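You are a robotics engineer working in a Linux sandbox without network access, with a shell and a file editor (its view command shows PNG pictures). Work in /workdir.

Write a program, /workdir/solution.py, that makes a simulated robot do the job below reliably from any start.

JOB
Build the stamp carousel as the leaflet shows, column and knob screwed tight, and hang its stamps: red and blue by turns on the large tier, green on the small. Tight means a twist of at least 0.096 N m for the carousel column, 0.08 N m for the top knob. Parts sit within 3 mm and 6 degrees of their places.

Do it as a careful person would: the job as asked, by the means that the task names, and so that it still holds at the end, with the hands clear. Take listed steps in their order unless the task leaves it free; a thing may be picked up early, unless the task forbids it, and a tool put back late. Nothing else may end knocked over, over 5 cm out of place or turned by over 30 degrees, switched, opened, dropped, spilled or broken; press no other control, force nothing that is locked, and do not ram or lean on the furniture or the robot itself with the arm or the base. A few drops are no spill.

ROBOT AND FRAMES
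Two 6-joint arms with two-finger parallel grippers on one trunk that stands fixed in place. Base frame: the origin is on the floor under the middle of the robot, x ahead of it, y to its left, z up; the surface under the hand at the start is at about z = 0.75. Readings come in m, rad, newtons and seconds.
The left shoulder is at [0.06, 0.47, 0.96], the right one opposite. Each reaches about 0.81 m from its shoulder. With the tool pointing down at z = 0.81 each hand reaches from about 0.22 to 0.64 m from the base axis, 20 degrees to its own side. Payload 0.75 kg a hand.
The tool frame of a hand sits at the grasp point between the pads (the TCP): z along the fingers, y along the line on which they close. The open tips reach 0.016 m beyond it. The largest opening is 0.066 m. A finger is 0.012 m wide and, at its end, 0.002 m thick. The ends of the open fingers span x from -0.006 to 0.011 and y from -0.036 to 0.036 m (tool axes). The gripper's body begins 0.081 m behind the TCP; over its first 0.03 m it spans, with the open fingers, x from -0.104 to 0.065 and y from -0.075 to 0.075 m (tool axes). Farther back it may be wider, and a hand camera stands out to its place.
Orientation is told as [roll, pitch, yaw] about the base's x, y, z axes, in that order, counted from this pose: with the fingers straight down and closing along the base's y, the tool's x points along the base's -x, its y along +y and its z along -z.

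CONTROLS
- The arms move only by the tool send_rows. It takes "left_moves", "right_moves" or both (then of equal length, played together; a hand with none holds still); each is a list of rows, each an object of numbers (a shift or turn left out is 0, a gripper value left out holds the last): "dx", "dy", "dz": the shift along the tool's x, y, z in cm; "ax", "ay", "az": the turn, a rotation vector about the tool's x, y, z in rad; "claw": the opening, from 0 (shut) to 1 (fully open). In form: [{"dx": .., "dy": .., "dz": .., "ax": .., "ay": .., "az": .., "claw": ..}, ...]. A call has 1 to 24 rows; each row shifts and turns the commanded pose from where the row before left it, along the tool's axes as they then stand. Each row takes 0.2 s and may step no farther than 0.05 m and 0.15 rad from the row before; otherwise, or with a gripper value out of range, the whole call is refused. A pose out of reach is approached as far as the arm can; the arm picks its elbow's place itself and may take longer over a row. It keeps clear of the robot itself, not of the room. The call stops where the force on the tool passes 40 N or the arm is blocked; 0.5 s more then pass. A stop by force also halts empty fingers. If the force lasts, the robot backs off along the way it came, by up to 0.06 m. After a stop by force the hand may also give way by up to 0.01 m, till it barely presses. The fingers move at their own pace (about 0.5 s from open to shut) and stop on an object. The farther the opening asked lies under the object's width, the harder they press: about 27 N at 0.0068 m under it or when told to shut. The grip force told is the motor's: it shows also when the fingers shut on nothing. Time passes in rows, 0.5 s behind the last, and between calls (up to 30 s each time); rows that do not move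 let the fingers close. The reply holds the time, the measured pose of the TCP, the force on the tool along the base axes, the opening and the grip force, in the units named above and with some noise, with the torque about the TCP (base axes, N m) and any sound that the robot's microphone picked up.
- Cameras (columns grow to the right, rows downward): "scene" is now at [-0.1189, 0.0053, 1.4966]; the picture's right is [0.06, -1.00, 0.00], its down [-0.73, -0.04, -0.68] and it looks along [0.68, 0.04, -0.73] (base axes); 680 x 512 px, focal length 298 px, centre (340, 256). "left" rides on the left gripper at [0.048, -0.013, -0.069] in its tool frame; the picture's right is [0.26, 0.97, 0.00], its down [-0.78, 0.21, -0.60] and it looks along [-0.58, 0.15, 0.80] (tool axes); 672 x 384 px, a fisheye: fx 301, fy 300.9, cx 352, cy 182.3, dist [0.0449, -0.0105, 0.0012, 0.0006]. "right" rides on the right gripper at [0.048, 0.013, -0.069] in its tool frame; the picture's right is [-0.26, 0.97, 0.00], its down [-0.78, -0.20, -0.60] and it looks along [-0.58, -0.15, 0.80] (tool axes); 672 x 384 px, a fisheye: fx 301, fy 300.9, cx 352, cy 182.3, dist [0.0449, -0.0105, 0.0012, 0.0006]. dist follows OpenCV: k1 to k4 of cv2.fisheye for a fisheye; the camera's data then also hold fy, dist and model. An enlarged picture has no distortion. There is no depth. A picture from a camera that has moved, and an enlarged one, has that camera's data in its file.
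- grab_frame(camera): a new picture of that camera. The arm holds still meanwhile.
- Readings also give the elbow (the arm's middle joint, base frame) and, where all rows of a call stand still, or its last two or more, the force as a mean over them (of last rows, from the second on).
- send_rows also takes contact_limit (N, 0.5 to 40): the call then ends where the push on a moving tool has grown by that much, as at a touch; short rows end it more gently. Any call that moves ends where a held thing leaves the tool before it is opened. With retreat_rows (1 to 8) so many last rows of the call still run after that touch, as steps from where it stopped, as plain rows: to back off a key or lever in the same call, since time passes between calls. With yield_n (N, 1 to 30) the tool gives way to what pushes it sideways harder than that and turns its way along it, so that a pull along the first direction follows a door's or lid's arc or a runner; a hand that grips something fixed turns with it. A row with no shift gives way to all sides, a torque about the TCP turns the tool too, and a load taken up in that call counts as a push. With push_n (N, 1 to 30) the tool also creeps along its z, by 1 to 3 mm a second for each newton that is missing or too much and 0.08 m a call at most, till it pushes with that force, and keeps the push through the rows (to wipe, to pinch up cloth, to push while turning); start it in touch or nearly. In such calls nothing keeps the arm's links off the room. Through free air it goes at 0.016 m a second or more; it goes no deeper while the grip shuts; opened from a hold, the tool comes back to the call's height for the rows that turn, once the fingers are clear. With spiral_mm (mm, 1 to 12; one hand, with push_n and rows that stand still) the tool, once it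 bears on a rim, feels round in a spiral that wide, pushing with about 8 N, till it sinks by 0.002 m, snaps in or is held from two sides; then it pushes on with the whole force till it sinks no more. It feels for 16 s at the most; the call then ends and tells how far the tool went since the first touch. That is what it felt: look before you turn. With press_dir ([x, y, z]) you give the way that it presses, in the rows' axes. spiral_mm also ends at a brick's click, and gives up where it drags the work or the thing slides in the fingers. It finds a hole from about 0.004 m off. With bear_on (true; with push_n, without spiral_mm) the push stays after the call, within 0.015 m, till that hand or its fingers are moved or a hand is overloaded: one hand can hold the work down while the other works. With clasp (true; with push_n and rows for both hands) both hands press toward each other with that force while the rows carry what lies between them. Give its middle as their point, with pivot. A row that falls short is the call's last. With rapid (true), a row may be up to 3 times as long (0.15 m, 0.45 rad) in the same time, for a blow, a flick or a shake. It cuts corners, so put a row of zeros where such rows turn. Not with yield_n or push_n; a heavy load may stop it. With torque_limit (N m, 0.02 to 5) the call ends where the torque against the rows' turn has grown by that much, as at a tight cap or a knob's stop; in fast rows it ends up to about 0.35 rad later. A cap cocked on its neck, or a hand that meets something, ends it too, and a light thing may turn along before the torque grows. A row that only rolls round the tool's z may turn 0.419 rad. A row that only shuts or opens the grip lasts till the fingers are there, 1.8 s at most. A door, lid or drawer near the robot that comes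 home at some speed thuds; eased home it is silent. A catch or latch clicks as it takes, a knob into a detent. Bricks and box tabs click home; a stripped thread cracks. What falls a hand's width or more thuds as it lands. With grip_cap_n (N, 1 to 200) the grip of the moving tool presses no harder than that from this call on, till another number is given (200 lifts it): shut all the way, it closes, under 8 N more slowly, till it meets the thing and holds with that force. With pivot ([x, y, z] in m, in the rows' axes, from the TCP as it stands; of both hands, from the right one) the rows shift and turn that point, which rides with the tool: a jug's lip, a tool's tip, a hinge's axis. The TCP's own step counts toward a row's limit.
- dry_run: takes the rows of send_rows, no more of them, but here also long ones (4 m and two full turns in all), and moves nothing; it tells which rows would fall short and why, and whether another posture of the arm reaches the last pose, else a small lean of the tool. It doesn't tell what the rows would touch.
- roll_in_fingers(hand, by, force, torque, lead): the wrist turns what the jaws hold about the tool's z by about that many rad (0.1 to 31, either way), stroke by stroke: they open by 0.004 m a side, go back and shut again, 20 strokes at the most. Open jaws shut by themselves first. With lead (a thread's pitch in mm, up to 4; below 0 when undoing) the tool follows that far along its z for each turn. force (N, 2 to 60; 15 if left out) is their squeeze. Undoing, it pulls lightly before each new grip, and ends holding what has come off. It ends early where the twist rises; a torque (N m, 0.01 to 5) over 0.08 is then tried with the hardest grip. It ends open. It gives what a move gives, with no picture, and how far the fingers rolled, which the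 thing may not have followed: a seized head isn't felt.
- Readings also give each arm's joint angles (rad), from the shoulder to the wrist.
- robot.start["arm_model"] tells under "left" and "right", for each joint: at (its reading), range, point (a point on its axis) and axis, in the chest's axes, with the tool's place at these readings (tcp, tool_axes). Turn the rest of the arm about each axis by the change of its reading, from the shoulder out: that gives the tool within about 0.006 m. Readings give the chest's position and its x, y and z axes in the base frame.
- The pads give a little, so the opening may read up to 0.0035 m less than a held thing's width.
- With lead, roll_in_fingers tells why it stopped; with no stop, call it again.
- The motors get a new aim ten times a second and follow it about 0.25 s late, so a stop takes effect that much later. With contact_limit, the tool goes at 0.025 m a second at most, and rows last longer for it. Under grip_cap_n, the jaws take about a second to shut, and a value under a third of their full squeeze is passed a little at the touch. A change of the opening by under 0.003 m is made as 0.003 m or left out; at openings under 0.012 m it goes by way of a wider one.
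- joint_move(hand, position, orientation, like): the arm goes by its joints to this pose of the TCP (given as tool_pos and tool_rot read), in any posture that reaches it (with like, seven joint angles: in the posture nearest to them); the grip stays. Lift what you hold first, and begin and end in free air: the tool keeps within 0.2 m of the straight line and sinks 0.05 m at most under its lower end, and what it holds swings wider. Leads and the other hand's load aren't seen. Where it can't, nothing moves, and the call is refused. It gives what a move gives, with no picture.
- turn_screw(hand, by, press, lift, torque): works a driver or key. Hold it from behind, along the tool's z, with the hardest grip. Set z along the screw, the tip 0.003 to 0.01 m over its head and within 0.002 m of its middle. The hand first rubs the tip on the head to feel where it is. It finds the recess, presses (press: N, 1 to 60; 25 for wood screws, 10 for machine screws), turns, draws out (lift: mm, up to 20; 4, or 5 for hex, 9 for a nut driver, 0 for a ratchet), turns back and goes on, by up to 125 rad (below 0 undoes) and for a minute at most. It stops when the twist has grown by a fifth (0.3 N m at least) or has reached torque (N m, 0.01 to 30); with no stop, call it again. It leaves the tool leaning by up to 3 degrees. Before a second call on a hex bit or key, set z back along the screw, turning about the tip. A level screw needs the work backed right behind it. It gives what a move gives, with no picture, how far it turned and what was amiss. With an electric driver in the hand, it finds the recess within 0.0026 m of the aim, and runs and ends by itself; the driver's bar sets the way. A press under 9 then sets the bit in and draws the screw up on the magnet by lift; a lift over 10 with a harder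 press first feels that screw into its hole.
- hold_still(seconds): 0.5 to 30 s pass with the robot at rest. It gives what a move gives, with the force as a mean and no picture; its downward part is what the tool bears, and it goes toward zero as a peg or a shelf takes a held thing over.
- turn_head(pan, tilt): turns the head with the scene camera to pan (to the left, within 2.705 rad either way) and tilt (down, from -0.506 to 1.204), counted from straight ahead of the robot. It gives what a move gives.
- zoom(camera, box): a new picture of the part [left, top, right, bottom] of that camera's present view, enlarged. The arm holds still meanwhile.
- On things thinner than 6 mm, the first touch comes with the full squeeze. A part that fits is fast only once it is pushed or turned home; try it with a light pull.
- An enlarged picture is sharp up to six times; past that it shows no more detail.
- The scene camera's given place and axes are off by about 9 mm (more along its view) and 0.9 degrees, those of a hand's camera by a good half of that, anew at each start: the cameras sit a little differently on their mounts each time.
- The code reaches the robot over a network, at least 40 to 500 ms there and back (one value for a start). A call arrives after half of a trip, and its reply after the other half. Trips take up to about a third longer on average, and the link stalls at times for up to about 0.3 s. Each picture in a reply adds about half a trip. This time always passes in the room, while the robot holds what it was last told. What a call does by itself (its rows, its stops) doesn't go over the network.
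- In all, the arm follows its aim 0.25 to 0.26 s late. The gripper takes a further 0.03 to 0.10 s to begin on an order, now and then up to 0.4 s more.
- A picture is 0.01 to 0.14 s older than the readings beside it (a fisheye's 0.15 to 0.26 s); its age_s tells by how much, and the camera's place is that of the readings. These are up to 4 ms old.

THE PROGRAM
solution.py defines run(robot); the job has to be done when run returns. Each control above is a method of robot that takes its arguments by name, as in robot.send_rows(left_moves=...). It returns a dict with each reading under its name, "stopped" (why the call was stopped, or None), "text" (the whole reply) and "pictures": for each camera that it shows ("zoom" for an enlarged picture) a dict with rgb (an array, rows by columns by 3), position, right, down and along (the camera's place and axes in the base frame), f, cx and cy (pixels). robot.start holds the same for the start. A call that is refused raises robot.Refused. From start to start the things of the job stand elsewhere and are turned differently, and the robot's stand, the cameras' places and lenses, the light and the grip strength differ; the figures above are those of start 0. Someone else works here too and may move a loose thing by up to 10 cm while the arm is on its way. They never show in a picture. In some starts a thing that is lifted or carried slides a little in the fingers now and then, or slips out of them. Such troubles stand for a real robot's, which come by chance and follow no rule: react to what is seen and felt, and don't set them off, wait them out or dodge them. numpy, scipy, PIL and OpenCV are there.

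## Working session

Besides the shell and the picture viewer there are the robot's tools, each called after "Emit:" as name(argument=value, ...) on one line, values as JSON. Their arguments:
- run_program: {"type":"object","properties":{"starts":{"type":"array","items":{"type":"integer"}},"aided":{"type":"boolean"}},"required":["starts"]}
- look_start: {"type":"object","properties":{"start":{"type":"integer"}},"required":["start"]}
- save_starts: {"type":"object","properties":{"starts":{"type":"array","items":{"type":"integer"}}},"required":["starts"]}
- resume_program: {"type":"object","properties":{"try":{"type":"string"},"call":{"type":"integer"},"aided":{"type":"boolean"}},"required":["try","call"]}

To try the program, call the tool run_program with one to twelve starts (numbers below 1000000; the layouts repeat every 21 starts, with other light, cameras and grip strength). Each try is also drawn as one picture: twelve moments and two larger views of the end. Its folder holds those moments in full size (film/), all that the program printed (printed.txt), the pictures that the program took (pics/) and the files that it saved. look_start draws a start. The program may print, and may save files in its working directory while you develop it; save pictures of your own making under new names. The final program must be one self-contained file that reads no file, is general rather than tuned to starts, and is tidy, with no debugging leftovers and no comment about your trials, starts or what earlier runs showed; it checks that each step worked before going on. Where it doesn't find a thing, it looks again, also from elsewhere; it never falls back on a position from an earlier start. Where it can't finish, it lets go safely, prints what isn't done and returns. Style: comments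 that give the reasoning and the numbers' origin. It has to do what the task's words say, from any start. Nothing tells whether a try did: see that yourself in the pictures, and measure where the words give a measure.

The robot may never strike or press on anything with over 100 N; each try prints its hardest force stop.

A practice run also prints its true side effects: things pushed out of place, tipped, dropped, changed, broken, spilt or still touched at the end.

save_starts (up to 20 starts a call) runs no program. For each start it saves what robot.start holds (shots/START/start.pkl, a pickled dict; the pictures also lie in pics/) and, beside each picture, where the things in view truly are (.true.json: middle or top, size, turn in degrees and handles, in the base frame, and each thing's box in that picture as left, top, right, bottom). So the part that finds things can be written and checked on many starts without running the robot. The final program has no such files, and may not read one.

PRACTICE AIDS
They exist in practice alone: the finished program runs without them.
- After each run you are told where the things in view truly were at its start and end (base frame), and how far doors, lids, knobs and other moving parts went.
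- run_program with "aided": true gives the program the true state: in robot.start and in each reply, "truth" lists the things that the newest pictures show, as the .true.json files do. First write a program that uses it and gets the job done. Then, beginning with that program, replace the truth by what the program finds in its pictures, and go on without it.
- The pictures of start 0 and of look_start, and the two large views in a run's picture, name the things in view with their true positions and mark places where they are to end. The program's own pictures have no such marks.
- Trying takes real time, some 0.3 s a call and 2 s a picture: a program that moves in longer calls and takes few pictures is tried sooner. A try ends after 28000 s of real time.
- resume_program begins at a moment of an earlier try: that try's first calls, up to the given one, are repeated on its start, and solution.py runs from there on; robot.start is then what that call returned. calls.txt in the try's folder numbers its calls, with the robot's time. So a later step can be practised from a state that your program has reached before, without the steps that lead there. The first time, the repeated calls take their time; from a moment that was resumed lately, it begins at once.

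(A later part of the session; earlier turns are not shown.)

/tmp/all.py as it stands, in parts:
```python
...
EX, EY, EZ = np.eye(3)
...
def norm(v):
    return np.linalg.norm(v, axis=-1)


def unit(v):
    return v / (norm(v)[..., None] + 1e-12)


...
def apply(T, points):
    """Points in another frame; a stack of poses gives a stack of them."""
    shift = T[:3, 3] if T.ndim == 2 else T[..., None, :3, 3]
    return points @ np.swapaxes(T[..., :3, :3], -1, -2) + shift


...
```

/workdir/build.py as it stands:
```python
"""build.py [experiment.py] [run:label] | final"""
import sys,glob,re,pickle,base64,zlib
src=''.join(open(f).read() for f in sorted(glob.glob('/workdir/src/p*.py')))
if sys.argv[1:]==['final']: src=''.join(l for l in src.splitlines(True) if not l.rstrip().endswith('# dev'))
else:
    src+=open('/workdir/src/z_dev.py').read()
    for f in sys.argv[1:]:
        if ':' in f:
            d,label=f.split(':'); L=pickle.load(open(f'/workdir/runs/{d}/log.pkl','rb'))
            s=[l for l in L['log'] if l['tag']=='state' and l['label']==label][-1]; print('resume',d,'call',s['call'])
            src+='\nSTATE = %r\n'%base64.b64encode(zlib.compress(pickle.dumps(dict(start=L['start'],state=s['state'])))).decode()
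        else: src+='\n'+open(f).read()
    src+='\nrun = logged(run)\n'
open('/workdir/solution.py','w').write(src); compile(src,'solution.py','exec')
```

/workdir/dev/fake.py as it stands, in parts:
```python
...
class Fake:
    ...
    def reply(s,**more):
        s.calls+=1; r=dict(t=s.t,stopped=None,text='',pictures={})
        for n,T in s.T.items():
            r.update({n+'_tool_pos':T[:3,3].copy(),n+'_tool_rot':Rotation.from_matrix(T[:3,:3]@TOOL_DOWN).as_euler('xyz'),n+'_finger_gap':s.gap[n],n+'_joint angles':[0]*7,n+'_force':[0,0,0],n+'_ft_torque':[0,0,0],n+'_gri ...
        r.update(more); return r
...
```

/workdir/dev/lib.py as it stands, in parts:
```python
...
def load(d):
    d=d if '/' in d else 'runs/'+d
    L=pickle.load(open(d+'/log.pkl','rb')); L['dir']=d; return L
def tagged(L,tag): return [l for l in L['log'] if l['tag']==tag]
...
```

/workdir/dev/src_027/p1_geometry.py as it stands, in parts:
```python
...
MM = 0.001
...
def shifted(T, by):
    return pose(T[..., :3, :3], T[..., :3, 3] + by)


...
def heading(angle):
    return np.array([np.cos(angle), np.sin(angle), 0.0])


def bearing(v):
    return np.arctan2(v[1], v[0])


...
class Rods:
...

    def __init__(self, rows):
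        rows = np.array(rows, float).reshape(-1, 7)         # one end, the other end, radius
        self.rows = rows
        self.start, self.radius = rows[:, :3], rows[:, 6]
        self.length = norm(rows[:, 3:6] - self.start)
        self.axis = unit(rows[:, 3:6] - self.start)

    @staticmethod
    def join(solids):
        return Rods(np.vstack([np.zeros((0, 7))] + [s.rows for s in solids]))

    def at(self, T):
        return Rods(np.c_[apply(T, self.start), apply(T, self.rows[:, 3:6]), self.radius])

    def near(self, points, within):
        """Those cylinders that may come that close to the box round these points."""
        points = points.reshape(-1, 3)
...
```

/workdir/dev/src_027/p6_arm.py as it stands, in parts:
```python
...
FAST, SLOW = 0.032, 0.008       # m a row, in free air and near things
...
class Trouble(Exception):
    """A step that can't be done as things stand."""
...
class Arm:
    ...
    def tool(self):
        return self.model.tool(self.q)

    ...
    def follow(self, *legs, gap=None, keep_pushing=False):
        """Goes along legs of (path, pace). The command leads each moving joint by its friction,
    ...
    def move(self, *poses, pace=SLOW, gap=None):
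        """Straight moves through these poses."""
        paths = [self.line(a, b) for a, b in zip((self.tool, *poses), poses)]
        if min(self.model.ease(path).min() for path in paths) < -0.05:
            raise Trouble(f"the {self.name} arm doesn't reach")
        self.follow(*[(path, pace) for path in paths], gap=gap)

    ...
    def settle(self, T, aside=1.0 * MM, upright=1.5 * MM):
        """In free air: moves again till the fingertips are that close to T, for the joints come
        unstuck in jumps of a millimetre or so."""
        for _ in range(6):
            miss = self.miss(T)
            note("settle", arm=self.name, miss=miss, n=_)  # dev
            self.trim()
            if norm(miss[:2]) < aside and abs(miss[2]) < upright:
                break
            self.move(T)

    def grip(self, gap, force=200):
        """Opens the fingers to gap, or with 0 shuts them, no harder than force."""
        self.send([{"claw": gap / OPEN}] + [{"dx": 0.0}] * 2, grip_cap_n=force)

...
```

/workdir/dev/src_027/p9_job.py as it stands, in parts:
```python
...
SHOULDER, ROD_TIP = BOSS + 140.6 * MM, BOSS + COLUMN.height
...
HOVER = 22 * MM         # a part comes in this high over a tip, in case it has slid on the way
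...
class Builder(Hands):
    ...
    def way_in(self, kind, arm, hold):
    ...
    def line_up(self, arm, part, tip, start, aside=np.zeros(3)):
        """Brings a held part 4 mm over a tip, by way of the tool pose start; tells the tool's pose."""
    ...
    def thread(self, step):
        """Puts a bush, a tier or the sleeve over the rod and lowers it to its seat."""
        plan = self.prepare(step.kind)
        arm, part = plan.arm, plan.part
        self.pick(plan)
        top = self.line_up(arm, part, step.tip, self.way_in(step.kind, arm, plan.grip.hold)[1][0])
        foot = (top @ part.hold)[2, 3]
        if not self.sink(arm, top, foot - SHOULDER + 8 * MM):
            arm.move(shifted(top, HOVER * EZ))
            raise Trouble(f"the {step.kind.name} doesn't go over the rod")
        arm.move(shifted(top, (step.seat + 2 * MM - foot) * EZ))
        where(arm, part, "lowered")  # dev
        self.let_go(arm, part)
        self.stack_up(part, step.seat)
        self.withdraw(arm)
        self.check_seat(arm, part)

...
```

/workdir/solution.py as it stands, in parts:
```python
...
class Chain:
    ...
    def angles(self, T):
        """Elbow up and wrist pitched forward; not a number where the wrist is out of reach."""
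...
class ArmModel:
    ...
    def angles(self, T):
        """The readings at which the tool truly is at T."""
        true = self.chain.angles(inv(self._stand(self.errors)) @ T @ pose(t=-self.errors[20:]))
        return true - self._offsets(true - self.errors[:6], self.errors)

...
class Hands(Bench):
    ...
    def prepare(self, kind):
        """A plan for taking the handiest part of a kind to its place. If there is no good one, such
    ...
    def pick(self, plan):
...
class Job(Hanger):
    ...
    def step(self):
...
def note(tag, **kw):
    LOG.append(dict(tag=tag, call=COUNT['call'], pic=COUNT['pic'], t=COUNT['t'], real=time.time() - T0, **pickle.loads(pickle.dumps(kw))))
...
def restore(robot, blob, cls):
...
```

View /tmp/b.png

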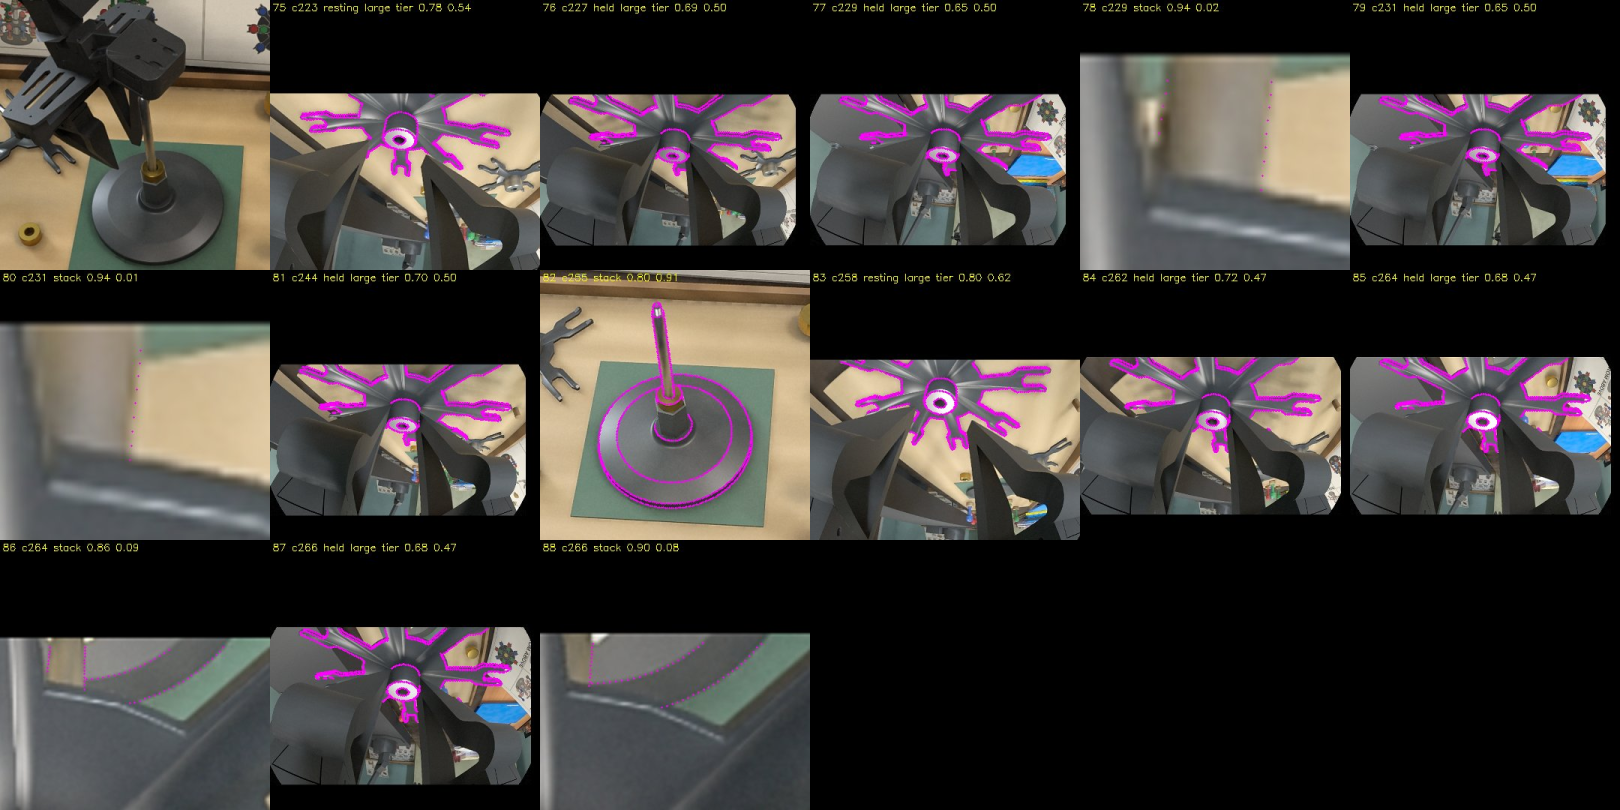

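```bash
cd /workdir && cat > dev/q10.py <<'E'
exec(open('/workdir/dev/lib.py').read())
np.set_printoptions(precision=1,suppress=True,linewidth=220)
rows=[]
for s in sorted(glob.glob('runs/02[367]_start*')):
    L=load(s); st=tagged(L,'state')[1]['state']; base=st['base']
    name=None; out=''
    for l in L['log']:
        if l['tag']=='plan' and l['arm']: name,arm=l['name'],l['arm']
        if l['tag']=='sink' and l['miss'][2]<-.0025:
            sh=apply(base,np.array([.06,.47*(1 if arm=='left' else -1),.96])); rad=unit(-sh*[1,1,0]); tan=np.cross(EZ,rad)
            rows.append((norm(sh[:2]),l['drop'],l['radius'],-l['miss']@rad,-l['miss']@tan,l['miss'][2]))
            if l['radius']>.004: out+=f" {name[:5]}@{l['drop']*1e3:.0f}"
    if out: print(s[5:],f'{norm(sh[:2]):.2f}',out)
R=np.array(rows)
for lo,hi in ((0,.47),(.47,.53),(.53,.7)):
  for dl,dh in ((0,.012),(.012,.03)):
    m=(R[:,0]>lo)&(R[:,0]<=hi)&(R[:,1]>dl)&(R[:,1]<=dh)
    print(lo,hi,dl,m.sum(),'radial,tang,z',R[m,3:].mean(0)*1e3,R[m,3:].std(0)*1e3,[int((m&(abs(R[:,2]-r)<1e-4)).sum()) for r in (.0015,.0025,.0035,.0045)])
E
python3 dev/q10.py; python3 dev/r.py 027_start65 214 240 >/dev/null; python3 dev/r.py 027_start56 945 975 | cut -c1-170; python3 dev/r.py 027_start65 214 240 >/dev/null
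```

```text
023_start29 0.56  large@10
023_start40 0.54  small@17
023_start45 0.45  bush@10 bush@17
026_start10514 0.45  large@10
026_start18900 0.50  bush@14
027_start75 0.45  large@10 large@10 large@10 large@10
0 0.47 0 38 radial,tang,z [ 1.6  0.4 -4.6] [0.8 0.7 0.5] [14, 10, 8, 6]
0 0.47 0.012 48 radial,tang,z [ 0.9  0.2 -3.3] [0.7 0.6 0.5] [29, 14, 4, 1]
0.47 0.53 0 8 radial,tang,z [ 1.1 -0.  -4. ] [0.9 0.3 0.6] [5, 2, 1, 0]
0.47 0.53 0.012 30 radial,tang,z [ 0.9  0.  -3.8] [0.7 0.5 1.1] [20, 7, 2, 1]
0.53 0.7 0 9 radial,tang,z [ 0.9 -0.3 -4.2] [1.2 0.4 0.9] [6, 1, 1, 1]
0.53 0.7 0.012 29 radial,tang,z [ 0.5 -0.  -3.4] [0.7 0.5 0.7] [21, 5, 2, 1]
c946 t2455 resting small tier 0.71 0.92 grip [ -2.3   2.4 150.1] d [ 1.2 -0.7  0.1] rot [-0.  0.  0.]
c946 t2455 resting green stamp 0.88 1.00 grip [-37.3  28.4 151.1] d [ 0.3 -0.3 -0. ] rot [ 0.2 -0.1  0. ]
c946 t2455 out -0.4 seen 1.00
c946 t2455 STATE step18
c946 t2455 plan green stamp right 1.5 lean 42
c946 t2455 fork 1 aside 0.14 cost 0.76
c949 t2464 resting green stamp 0.87 0.29 grip [  -1.1 -378.8   43.7] d [0.3 0.4 0.2] rot [0. 0. 0.]
c952 t2471 gripped green stamp gap 20.3 miss [-0.4 -0.8 -1.4]
c954 t2473 held green stamp 0.89 0.67 grip [ 2.3  0.  11.2] d [-0.1  0.  -0.8] rot [ 0.7 -0.3 -0.6]
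c956 t2479 held green stamp 0.79 0.69 grip [ 2.9  0.3 12. ] d [0.6 0.3 0.8] rot [-0.2 -2.3  0.2]
c956 t2479 resting small tier 0.81 0.59 grip [ -2.2   2.9 149.7] d [ 1.2 -0.2 -0.3] rot [ 0.  -0.  -0.1]
c958 t2485 TROUBLE Trouble("the right arm doesn't reach")['step', 'hang', 'insert', 'insert', 'slide_in', 'move']
c960 t2493 held green stamp 0.81 0.67 grip [ 3.   0.3 12. ] d [ 0. -0.  0.] rot [-0.1  0.2  0.1]
c970 t2510 board 0.86 at [ 0.1  0.  -0.1]
c971 t2510 stack 0.73 0.52 [-3.1  3.1 -0.2]
c971 t2510 resting large tier 0.73 0.81 grip [-2.4  3.6 81.8] d [ 1.1  0.5 -0.2] rot [0.  0.  0.1]
c971 t2510 resting small tier 0.71 0.92 grip [ -2.1   2.4 149.9] d [ 1.4 -0.7 -0.1] rot [-0.  0.  0.]
c971 t2510 resting large tier 0.72 0.81 grip [-2.1  3.7 81.6] d [ 1.4  0.6 -0.4] rot [-0. -0. -0.]
c971 t2510 resting red stamp 0.88 0.82 grip [-20.1  71.6  81.4] d [-0.3  0.2 -0.2] rot [-0.  -0.1  0. ]
c971 t2510 resting red stamp 0.93 1.00 grip [-69.2 -14.1  81.6] d [ 0.7 -0.2  0. ] rot [ 0.3  0.3 -0. ]
c971 t2510 resting red stamp 0.91 0.87 grip [ 15.2 -63.8  81.4] d [-0.4  0.2 -0.2] rot [-0.2 -0.1  0. ]
c971 t2510 resting red stamp 0.60 0.19 grip [68.9 21.9 81.6] d [ 3.3  0.5 -0. ] rot [1.9 2.5 0. ]
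c971 t2510 resting large tier 0.72 0.81 grip [-2.2  3.7 81.7] d [ 1.3  0.5 -0.3] rot [0. 0. 0.]
c971 t2510 resting blue stamp 0.73 0.80 grip [ 59.2 -31.9  81.8] d [ 1.  -0.2  0.2] rot [ 0.4  0.4 -0. ]
c971 t2510 resting blue stamp 0.77 0.42 grip [33.3 63.4 81.8] d [ 0.1 -0.7  0.2] rot [ 0.1  0.1 -0. ]
c971 t2510 resting blue stamp 0.90 1.00 grip [-63.5  40.   81.8] d [-0.9  1.   0.1] rot [-0.4  0.3  0. ]
c971 t2510 resting blue stamp 0.91 1.00 grip [-37.  -56.5  81.8] d [0.6 0.3 0.2] rot [-0.2 -0.   0. ]
c971 t2510 resting small tier 0.71 0.93 grip [ -2.3   2.5 150.1] d [ 1.2 -0.6  0.1] rot [-0.   0.   0.1]
c971 t2510 resting green stamp 0.84 1.00 grip [ 33.1 -24.2 151. ] d [ 0.2 -0.4 -0.1] rot [ 0.1 -0.1  0. ]
c971 t2510 resting green stamp 0.67 0.59 grip [ 23.3  38.6 150.8] d [-0.6  0.8 -0.2] rot [ 0.3 -2.8  0. ]
c971 t2510 resting green stamp 0.89 1.00 grip [-37.4  28.6 151.1] d [ 0.2 -0.2 -0. ] rot [-0.  -0.3 -0. ]
c971 t2510 STATE stock971
c971 t2510 plan green stamp left 1.2 lean 20
c971 t2510 fork 1 aside -1.57 cost 0.52
```

View /tmp/a.png

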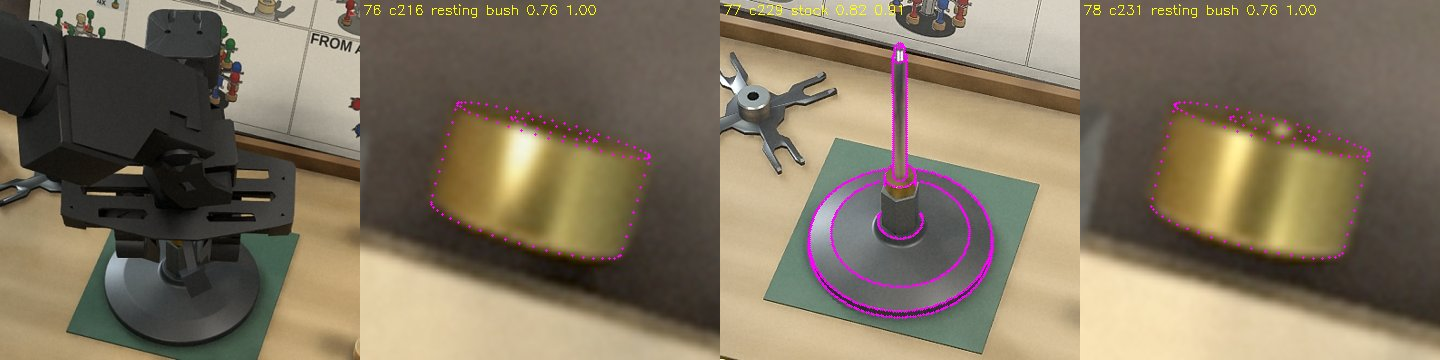

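```bash
cd /workdir && cat > dev/q11.py <<'E'
exec(open('/workdir/dev/lib.py').read())
np.set_printoptions(precision=1,suppress=True,linewidth=220)
L=load('027_start65')
for l in L['log']:
    if 216<=l['call']<=239:
        if l['tag']=='settle': print(l['call'],'settle',l['n'],l['miss']*1e3)
        if l['tag']=='call' and l['name']=='send_rows' and (l['call']<=222 or l['call']>230): print(l['call'],'  f',l['reply']['left_force'],'pos',np.array(l['reply']['left_tool_pos'])*1e3,np.degrees(l['reply']['left_tool_rot']))
        if l['tag']=='look' and l['arm']=='left': print(l['call'],'tool',l['tool'][:3,3]*1e3,l['tool'][:3,:3].T.round(2).tolist())
M=[]
for s in sorted(glob.glob('runs/02[367]_start*')):
    L=load(s); seq=[]
    for l in L['log']:
        if l['tag']=='settle':
            if l['n']==0: seq=[]; M.append((s[5:],l['call'],seq))
            seq.append(norm(l['miss'])*1e3)
print(len(M),np.bincount([len(m[2]) for m in M]))
for n in range(6): print(n,np.percentile([m[2][n] for m in M if len(m[2])>n],[50,90,99,100]))
for m in M:
    if max(m[2][1:],default=0)>3.2: print(m[0],m[1],np.array(m[2]))
E
python3 dev/q11.py
```

```text
216 tool [-128.4   79.    36.9] [[-0.95, -0.07, 0.31], [-0.07, 1.0, 0.01], [-0.31, -0.02, -0.95]]
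217   f [-4.3, 2.3, 10.1] pos [304.3 282.5 775.8] [-0.4 20.5  2.2]
217 settle 0 [-0.6 -0.4 -4.1]
218   f [-3.1, 3.6, 16.6] pos [304.3 282.4 775.8] [-0.4 20.5  2.2]
218 settle 1 [-0.6 -0.3 -4.1]
219   f [-5.6, 6.1, 21.7] pos [304.2 282.3 775.6] [-0.7 20.4  2.4]
219 settle 2 [-0.5 -0.1 -3.9]
220   f [-8.7, 8.3, 29.3] pos [304.4 282.1 775.6] [-0.6 20.4  2.3]
220 settle 3 [-0.7  0.1 -3.9]
221   f [-0.1, 0.7, 2.0] pos [304.1 282.5 775.7] [-0.4 20.6  2.1]
222   f [0.1, -0.4, 0.6] pos [303.8 282.4 798.9] [-0.4 20.7  2.2]
231 tool [-131.    80.5   36.8] [[-0.95, -0.04, 0.31], [-0.05, 1.0, -0.0], [-0.31, -0.02, -0.95]]
232   f [-6.3, 5.9, 5.8] pos [302.7 283.3 774.1] [-0.2 21.   1.8]
232 settle 0 [ 1.  -1.2 -2.3]
233   f [-6.3, 5.1, 7.3] pos [302.6 283.3 774.1] [-0.1 20.8  2.1]
233 settle 1 [ 1.  -1.2 -2.4]
234   f [-9.1, 7.7, 15.2] pos [302.9 282.9 774.1] [-0.2 20.9  1.8]
234 settle 2 [ 0.7 -0.8 -2.4]
235   f [-7.2, 7.6, 23.1] pos [302.9 283.1 773.9] [-0.3 20.7  1.8]
235 settle 3 [ 0.7 -1.  -2.2]
236   f [-9.7, 10.4, 27.0] pos [303.  283.1 774. ] [-0.2 20.7  1.8]
236 settle 4 [ 0.6 -1.  -2.3]
237   f [-11.1, 10.7, 27.0] pos [303. 283. 774.] [-0.2 20.8  1.8]
237 settle 5 [ 0.6 -0.9 -2.3]
238   f [0.1, -1.0, 1.0] pos [302.6 282.8 773.7] [-0.2 20.8  1.8]
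239   f [2.1, -0.1, -1.2] pos [302.6 283.5 794.8] [ 0.  20.9  1.9]
2100 [  0 833 532 341 167  85 142]
0 [1.5 2.8 4.4 6.4]
1 [1.4 2.6 4.1 8. ]
2 [1.3 2.5 3.9 6.8]
3 [1.3 2.6 4.5 5.7]
4 [1.4 2.7 4.  5.1]
5 [1.4 2.8 4.2 5.8]
023_start21 54 [2.5 1.1 3.3 1.5 0.6]
023_start21 296 [1.6 4.9 2.4 1.8 2.2 1.1]
023_start23 447 [1.7 3.8 1.4]
023_start23 591 [2.1 3.7 1.7 0.9]
023_start23 793 [1.8 4.1 2.8 1.3 1.7 1.6]
023_start23 805 [1.6 1.7 1.6 2.4 1.6 3.2]
023_start26 83 [4.5 1.6 3.4 2.4 3.5 2.9]
023_start26 101 [5.5 3.7 2.8 1. ]
023_start26 139 [2.1 3.6 3.6 0.9]
023_start26 147 [3.  1.9 2.5 2.8 3.2 3.4]
023_start26 175 [2.8 4.4 3.4 5.7 2.2 1.9]
023_start26 228 [2.2 2.6 2.8 4.8 1.1]
023_start26 259 [2.2 3.5 1.6]
023_start26 337 [1.8 3.2 2.2 3.3 2.  1.7]
023_start26 368 [6.4 5.6 0.9 3.1 3.  0.8]
023_start26 383 [1.  3.2 5.6 1.4]
023_start26 568 [3.3 8.  0.7]
023_start28 197 [1.6 1.5 3.8 1.8 2.1 0.9]
023_start29 54 [4.9 3.4 2.2 1.5 4.1 1.6]
023_start29 149 [2.  4.5 1.7 3.4 1.3]
023_start29 526 [3.  3.6 1.2]
023_start29 566 [1.4 3.3 1.5]
023_start34 107 [2.4 2.5 3.4 1.4]
023_start34 146 [1.5 3.4 0.9]
023_start34 203 [1.4 3.9 1.6 3.1 2.2 0.9]
023_start34 262 [2.  3.3 0.7 0.7]
023_start34 833 [4.3 3.5 0.6]
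023_start34 872 [3.3 3.3 1.9 2.4 2.2 0.6]
023_start37 564 [3.1 2.2 3.6 1.5 0.9]
023_start40 270 [1.7 1.4 2.4 1.9 4.4 1.5]
023_start40 324 [1.6 3.5 1.1 2.1 0.6]
023_start40 694 [2.4 3.3 0.2]
023_start45 391 [2.  3.5 2.1 1.9 1.9 1.6]
023_start45 749 [1.7 3.7 0.9]
023_start45 812 [4.2 4.5 5.1 0.9]
023_start51 72 [4.1 3.5 3.5 3.7 3.4 3.7]
023_start51 247 [2.1 3.4 2.2 2.  2.2 2. ]
023_start51 422 [2.8 2.5 2.6 4.2 0.3]
023_start51 881 [4.3 3.8 1.7 2.  0.8]
023_start54 454 [2.7 3.4 1.8 0.5]
023_start54 740 [2.7 2.3 3.2 0.9]
026_start10514 341 [2.3 3.3 0.8]
026_start10514 746 [2.4 3.8 1.1]
026_start10514 899 [3.6 1.7 1.7 5.  2.3 4.1]
026_start12615 52 [3.3 3.8 1.5]
026_start12615 73 [2.8 1.2 5.3 1.2 0.8]
026_start14717 633 [2.5 3.2 1.6 1.1]
026_start16818 106 [2.2 3.8 2.7 2.1 2.1 1.8]
026_start16818 340 [2.8 7.3 2.  1.9 2.2 5.8]
026_start18900 178 [1.  1.9 3.4 1.9 1.6 0.4]
026_start18900 263 [1.6 3.3 0.7]
026_start20 212 [1.8 3.3 1. ]
026_start20 685 [4.3 5.5 3.4 2.6 3.6 2.3]
026_start20 799 [1.7 2.7 2.  3.1 3.8 0.1]
026_start21010 91 [1.8 1.8 2.4 4.  0.6]
026_start21010 333 [2.9 2.1 1.  5.3 3.1 0.6]
026_start2122 52 [2.1 3.8 0.7]
026_start2122 141 [2.1 3.3 2.2 2.3 1. ]
026_start2122 231 [3.4 2.6 3.6 1.5 1.8 2.2]
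026_start2122 384 [2.2 1.1 3.5 1.3]
026_start2122 689 [2.8 3.5 2.2 0.9]
026_start23102 237 [3.  3.2 1.7 0.7]
026_start23102 817 [1.9 2.6 4.3 2.9 0.4]
026_start4204 151 [1.4 3.2 1.6 1. ]
026_start4204 576 [2.  3.8 1.1 0.6]
026_start4204 783 [1.6 1.8 1.7 1.4 1.6 3.3]
026_start6306 135 [1.8 3.4 2.5 1.2]
026_start6306 167 [2.1 2.3 2.4 1.3 3.3 2.1]
026_start6306 180 [3.9 2.  1.9 3.  3.3 1.6]
026_start6306 360 [1.8 1.2 3.3 1.1 1.9 2.3]
026_start6306 633 [1.5 3.4 2.  1.6 1.2 0.9]
026_start6306 743 [2.7 4.  1.6 1.1]
026_start6306 831 [3.4 3.3 1.4 0.4]
026_start6306 878 [1.3 3.9 1.6 0.5]
026_start8411 72 [4.9 1.9 5.6 4.4 5.1 3.1]
026_start8411 454 [2.7 2.4 3.9 1.6 1.3 0.9]
026_start8411 739 [3.7 1.5 3.3 1.1]
026_start8411 770 [4.  3.5 2.1 1.4 2.  1.3]
026_start8411 868 [1.2 3.2 1.9 2.9 1.6 1.2]
026_start8411 906 [4.2 4.1 2.8 1.4 1.4 1.1]
026_start8411 957 [2.2 3.8 2.2 4.5 3.6 2.1]
027_start56 249 [1.6 1.2 2.3 1.7 3.2 1.5]
027_start56 734 [1.9 1.4 3.2 1.5 3.5 3.3]
027_start56 892 [3.1 2.7 2.9 1.6 2.4 3.4]
027_start60 235 [2.7 3.7 0.5]
027_start60 319 [1.5 3.9 2.6 1.8 1.8 3.3]
027_start60 379 [1.7 2.  3.2 2.9 1.3]
027_start60 801 [3.1 3.2 1. ]
027_start63 135 [2.2 1.6 2.7 3.4 2.5 2.6]
027_start63 373 [3.2 3.4 0.4]
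027_start63 563 [2.4 3.6 1.8 1.2]
027_start63 811 [2.7 3.6 1.3 0.8]
027_start63 909 [3.3 4.3 2.3 1.5 2.7 1.4]
027_start65 217 [4.1 4.1 3.9 3.9]
027_start65 740 [3.7 1.5 1.6 3.5 1.3]
027_start65 765 [2.4 3.5 1.5 1.5 1.2 0.3]
027_start65 838 [2.8 1.6 1.3 3.3 1.5 4.3]
027_start72 266 [2.1 2.  3.4 1.9 1.3]
027_start72 297 [4.8 4.5 3.5 0.6]
027_start72 351 [2.1 1.9 6.8 3.6 1.2]
027_start72 400 [1.7 4.8 0.8]
027_start72 672 [3.5 3.8 0.4]
027_start75 860 [3.3 2.3 2.4 2.6 3.8 1.8]
```

```bash
cd /workdir && cat > dev/q12.py <<'E'
exec(open('/workdir/dev/lib.py').read())
np.set_printoptions(precision=1,suppress=True,linewidth=220)
M=[]
for s in sorted(glob.glob('runs/02[367]_start*')):
    L=load(s)
    for l in L['log']:
        if l['tag']=='call' and 'left_force' in l['reply']: r=l['reply']
        if l['tag']=='settle':
            if l['n']==0: seq=[]; M.append((s[5:],l['call'],seq))
            seq.append((-np.array(r[l['arm']+'_force'])@unit(l['miss']),norm(l['miss'])*1e3,*l['miss']*1e3))
F=np.array([x[0] for m in M for x in m[2]]); print(np.percentile(F,[50,90,99,99.9,100]))
for m in M:
    a=np.array(m[2])
    if a[:,0].max()>12: print(m[0],m[1],a[:,0],a[:,1])
E
python3 dev/q12.py | head -50
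```

```text
[ 0.4  2.2  3.9 19.  30.8]
027_start65 217 [ 9.5 16.2 20.9 27. ] [4.1 4.1 3.9 3.9]
027_start65 232 [ 9.5 10.5 18.8 25.2 30.3 30.8] [2.8 2.8 2.6 2.5 2.5 2.5]
```

```bash
cd /workdir && python3 - <<'E'
p='src/p6_arm.py'; s=open(p).read()
old='''        """In free air: moves again till the fingertips are that close to T, for the joints come
        unstuck in jumps of a millimetre or so."""
        for _ in range(6):
            miss = self.miss(T)
            note("settle", arm=self.name, miss=miss, n=_)  # dev
'''
new='''        """In free air: moves again till the fingertips are that close to T, for the joints come
        unstuck in jumps of a millimetre or so. They do so at a few newtons; 12 N is a touch."""
        for _ in range(6):
            miss = self.miss(T)
            note("settle", arm=self.name, miss=miss, n=_)  # dev
            if unit(miss) @ self.reply[self.name + "_force"] < -12:
                raise Trouble(f"the {self.name} hand has met something")
'''
assert old in s; open(p,'w').write(s.replace(old,new))
p='src/p9_job.py'; s=open(p).read()
old=s[s.index("    @staticmethod\n    def sink("):s.index("        arm.move(shifted(top, (step.seat + 2 * MM - foot) * EZ))")]
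new='''    def sink(self, arm, tool, depth):
        """Lowers the tool from a pose by 4 mm at a time, and tells whether it got down. Where it
        stays behind, the ring has caught on a rim. It then bears on it with a few newtons, and is
        drawn to and fro across the middle, each time another way and farther, till it drops; bearing
        down bends the arm outward by 0.3 of its lag, which is allowed for. The arm's friction alone
        may keep it 4 mm behind, so only a greater lag makes it give up."""
        outward = heading(bearing(self.stand[:3, 3] - apply(self.base, arm.chain.shoulder)))
        for drop in np.linspace(0, depth, int(depth / (4 * MM)) + 2)[1:]:
            T = shifted(tool, -drop * EZ)
            arm.move(T)
            for n, reach in enumerate(np.array([1.5, 2.5, 3.5, 4.5]) * MM):
                note("sink", drop=drop, miss=arm.miss(T), radius=reach)  # dev
                lag = -arm.miss(T)[2]
                if lag < 2.5 * MM:
                    break
                star = [shifted(T, side * reach * heading(a + n / 2) - 0.3 * lag * outward)
                        for a in np.arange(3) * 2 * np.pi / 3 for side in (1, -1)]
                arm.follow((arm.model.angles(np.array([T, *star, T])), SLOW / 5))
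            if arm.miss(T)[2] < -4.5 * MM:
                return False
        return True

    def thread(self, step):
        """Puts a bush, a tier or the sleeve over the rod and lowers it to its seat. The bore finds
        the tip from about 2 mm off, so further tries are that far aside."""
        plan = self.prepare(step.kind)
        arm, part = plan.arm, plan.part
        self.pick(plan)
        start = self.way_in(step.kind, arm, plan.grip.hold)[1][0]
        for n, aside in enumerate(np.array([0, 2, 2, 2, 2, 2]) * MM):
            top = self.line_up(arm, part, step.tip, start, aside * heading(2.4 * n))
            foot = (top @ part.hold)[2, 3]
            if self.sink(arm, top, foot - SHOULDER + 8 * MM):
                break
            note("say", text="caught on the rod")  # dev
            arm.move(shifted(top, HOVER * EZ))
        else:
            raise Trouble(f"the {step.kind.name} doesn't go over the rod")
'''
open(p,'w').write(s.replace(old,new))
E
grep -n "def unit\|def heading\|def bearing" -A4 src/p1_geometry.py; python3 build.py final; awk 'length>104' solution.py; timeout 500 python3 dev/plan_from.py 027_start75 stock255 3
cat > /tmp/t.py <<'E'
import sys; sys.argv=['x']; __name__='x'; exec(open('/workdir/dev/plan_all.py').read())
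# a ring that stays on the tip at first: the retry path of thread() and the star
L=load('027_start75'); s=[s for s in tagged(L,'state') if s['label']=='stock255'][-1]['state']
F=Fake(L['start'],[a['reply'] for a in s['arms']]); b=restore(F,copy.deepcopy(dict(start=L['start'],state=s)),Job)
for a in b.arms: a.aim=a.q
_sink=Builder.sink; N=[0]
def sink(self,arm,tool,depth):
    N[0]+=1; keep=Arm.miss
    if N[0]<3: Arm.miss=lambda arm,T:np.array([0,0,-.005])
    try: r=_sink(self,arm,tool,depth); print('sink',r,(tool[:2,3]*1e3).round(1),F.t); return r
    finally: Arm.miss=keep
Builder.sink=sink
b.step(); print([p.kind.name for p in b.stack])
E
python3 /tmp/t.py
```

```text
16:def unit(v):
17-    return v / (norm(v)[..., None] + 1e-12)
18-
19-
20-def wrap(angle, period=2 * np.pi):
--
68:def heading(angle):
69-    return np.array([np.cos(angle), np.sin(angle), 0.0])
70-
71-
72:def bearing(v):
73-    return np.arctan2(v[1], v[0])
74-
75-
76-def tool_axes(yaw, lean):
[] [('large tier', np.float64(1.9))] ok cpu 32
[] [('sleeve', np.float64(1.1))] ok cpu 2
[] [('small tier', np.float64(0.9))] ok cpu 1
sink False [-0.3  5.5] 49.60000000000013
sink False [-1.8  6.8] 81.80000000000042
sink True [-0.1  3.5] 98.60000000000052
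['column', 'bush', 'large tier']
```

```bash
cd /workdir && python3 build.py final && grep -n "# dev\|note(\|show(\|peek(\|where(arm\|pickle\|open(\|STATE\|STOP\b\|checkpoint" solution.py; head -12 solution.py; python3 - <<'E'
import ast,builtins,random
src=open('/workdir/solution.py').read(); t=ast.parse(src)
ns={}; exec(compile(src,'s','exec'),ns)
# undefined globals and unused definitions
import dis,types
def names(c):
    for i in dis.get_instructions(c):
        if i.opname in('LOAD_GLOBAL',): yield i.argval
    for k in c.co_consts:
        if isinstance(k,types.CodeType): yield from names(k)
print('undefined',{n for n in names(compile(src,'s','exec')) if n not in ns and not hasattr(builtins,n)})
import re
defs=[n.name for n in ast.walk(t) if isinstance(n,(ast.FunctionDef,ast.ClassDef))]+[n for n in ns if n.isupper()]
print('unused',[d for d in defs if len(re.findall(r'\b'+d+r'\b',src))<2 and not d.startswith('__')])
random.seed(28); lay=random.sample(range(21),12); print([random.randrange(2000,47000)*21+l for l in lay],lay)
E
rm -rf dev/src_028; cp -r src dev/src_028; cp solution.py dev/final_028.py
```

```text
"""Builds the stamp carousel of the leaflet and hangs its twelve stamps."""
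from collections import namedtuple
from contextlib import suppress
from functools import lru_cache

import cv2
import numpy as np
from scipy.optimize import least_squares
from scipy.spatial.transform import Rotation


# --------------------------------------------------------------------------------------
undefined set()
unused []
[240600, 581032, 266171, 222416, 876568, 300172, 318937, 80257, 602145, 372147, 137717, 172718] [3, 4, 17, 5, 7, 19, 10, 16, 12, 6, 20, 14]
```

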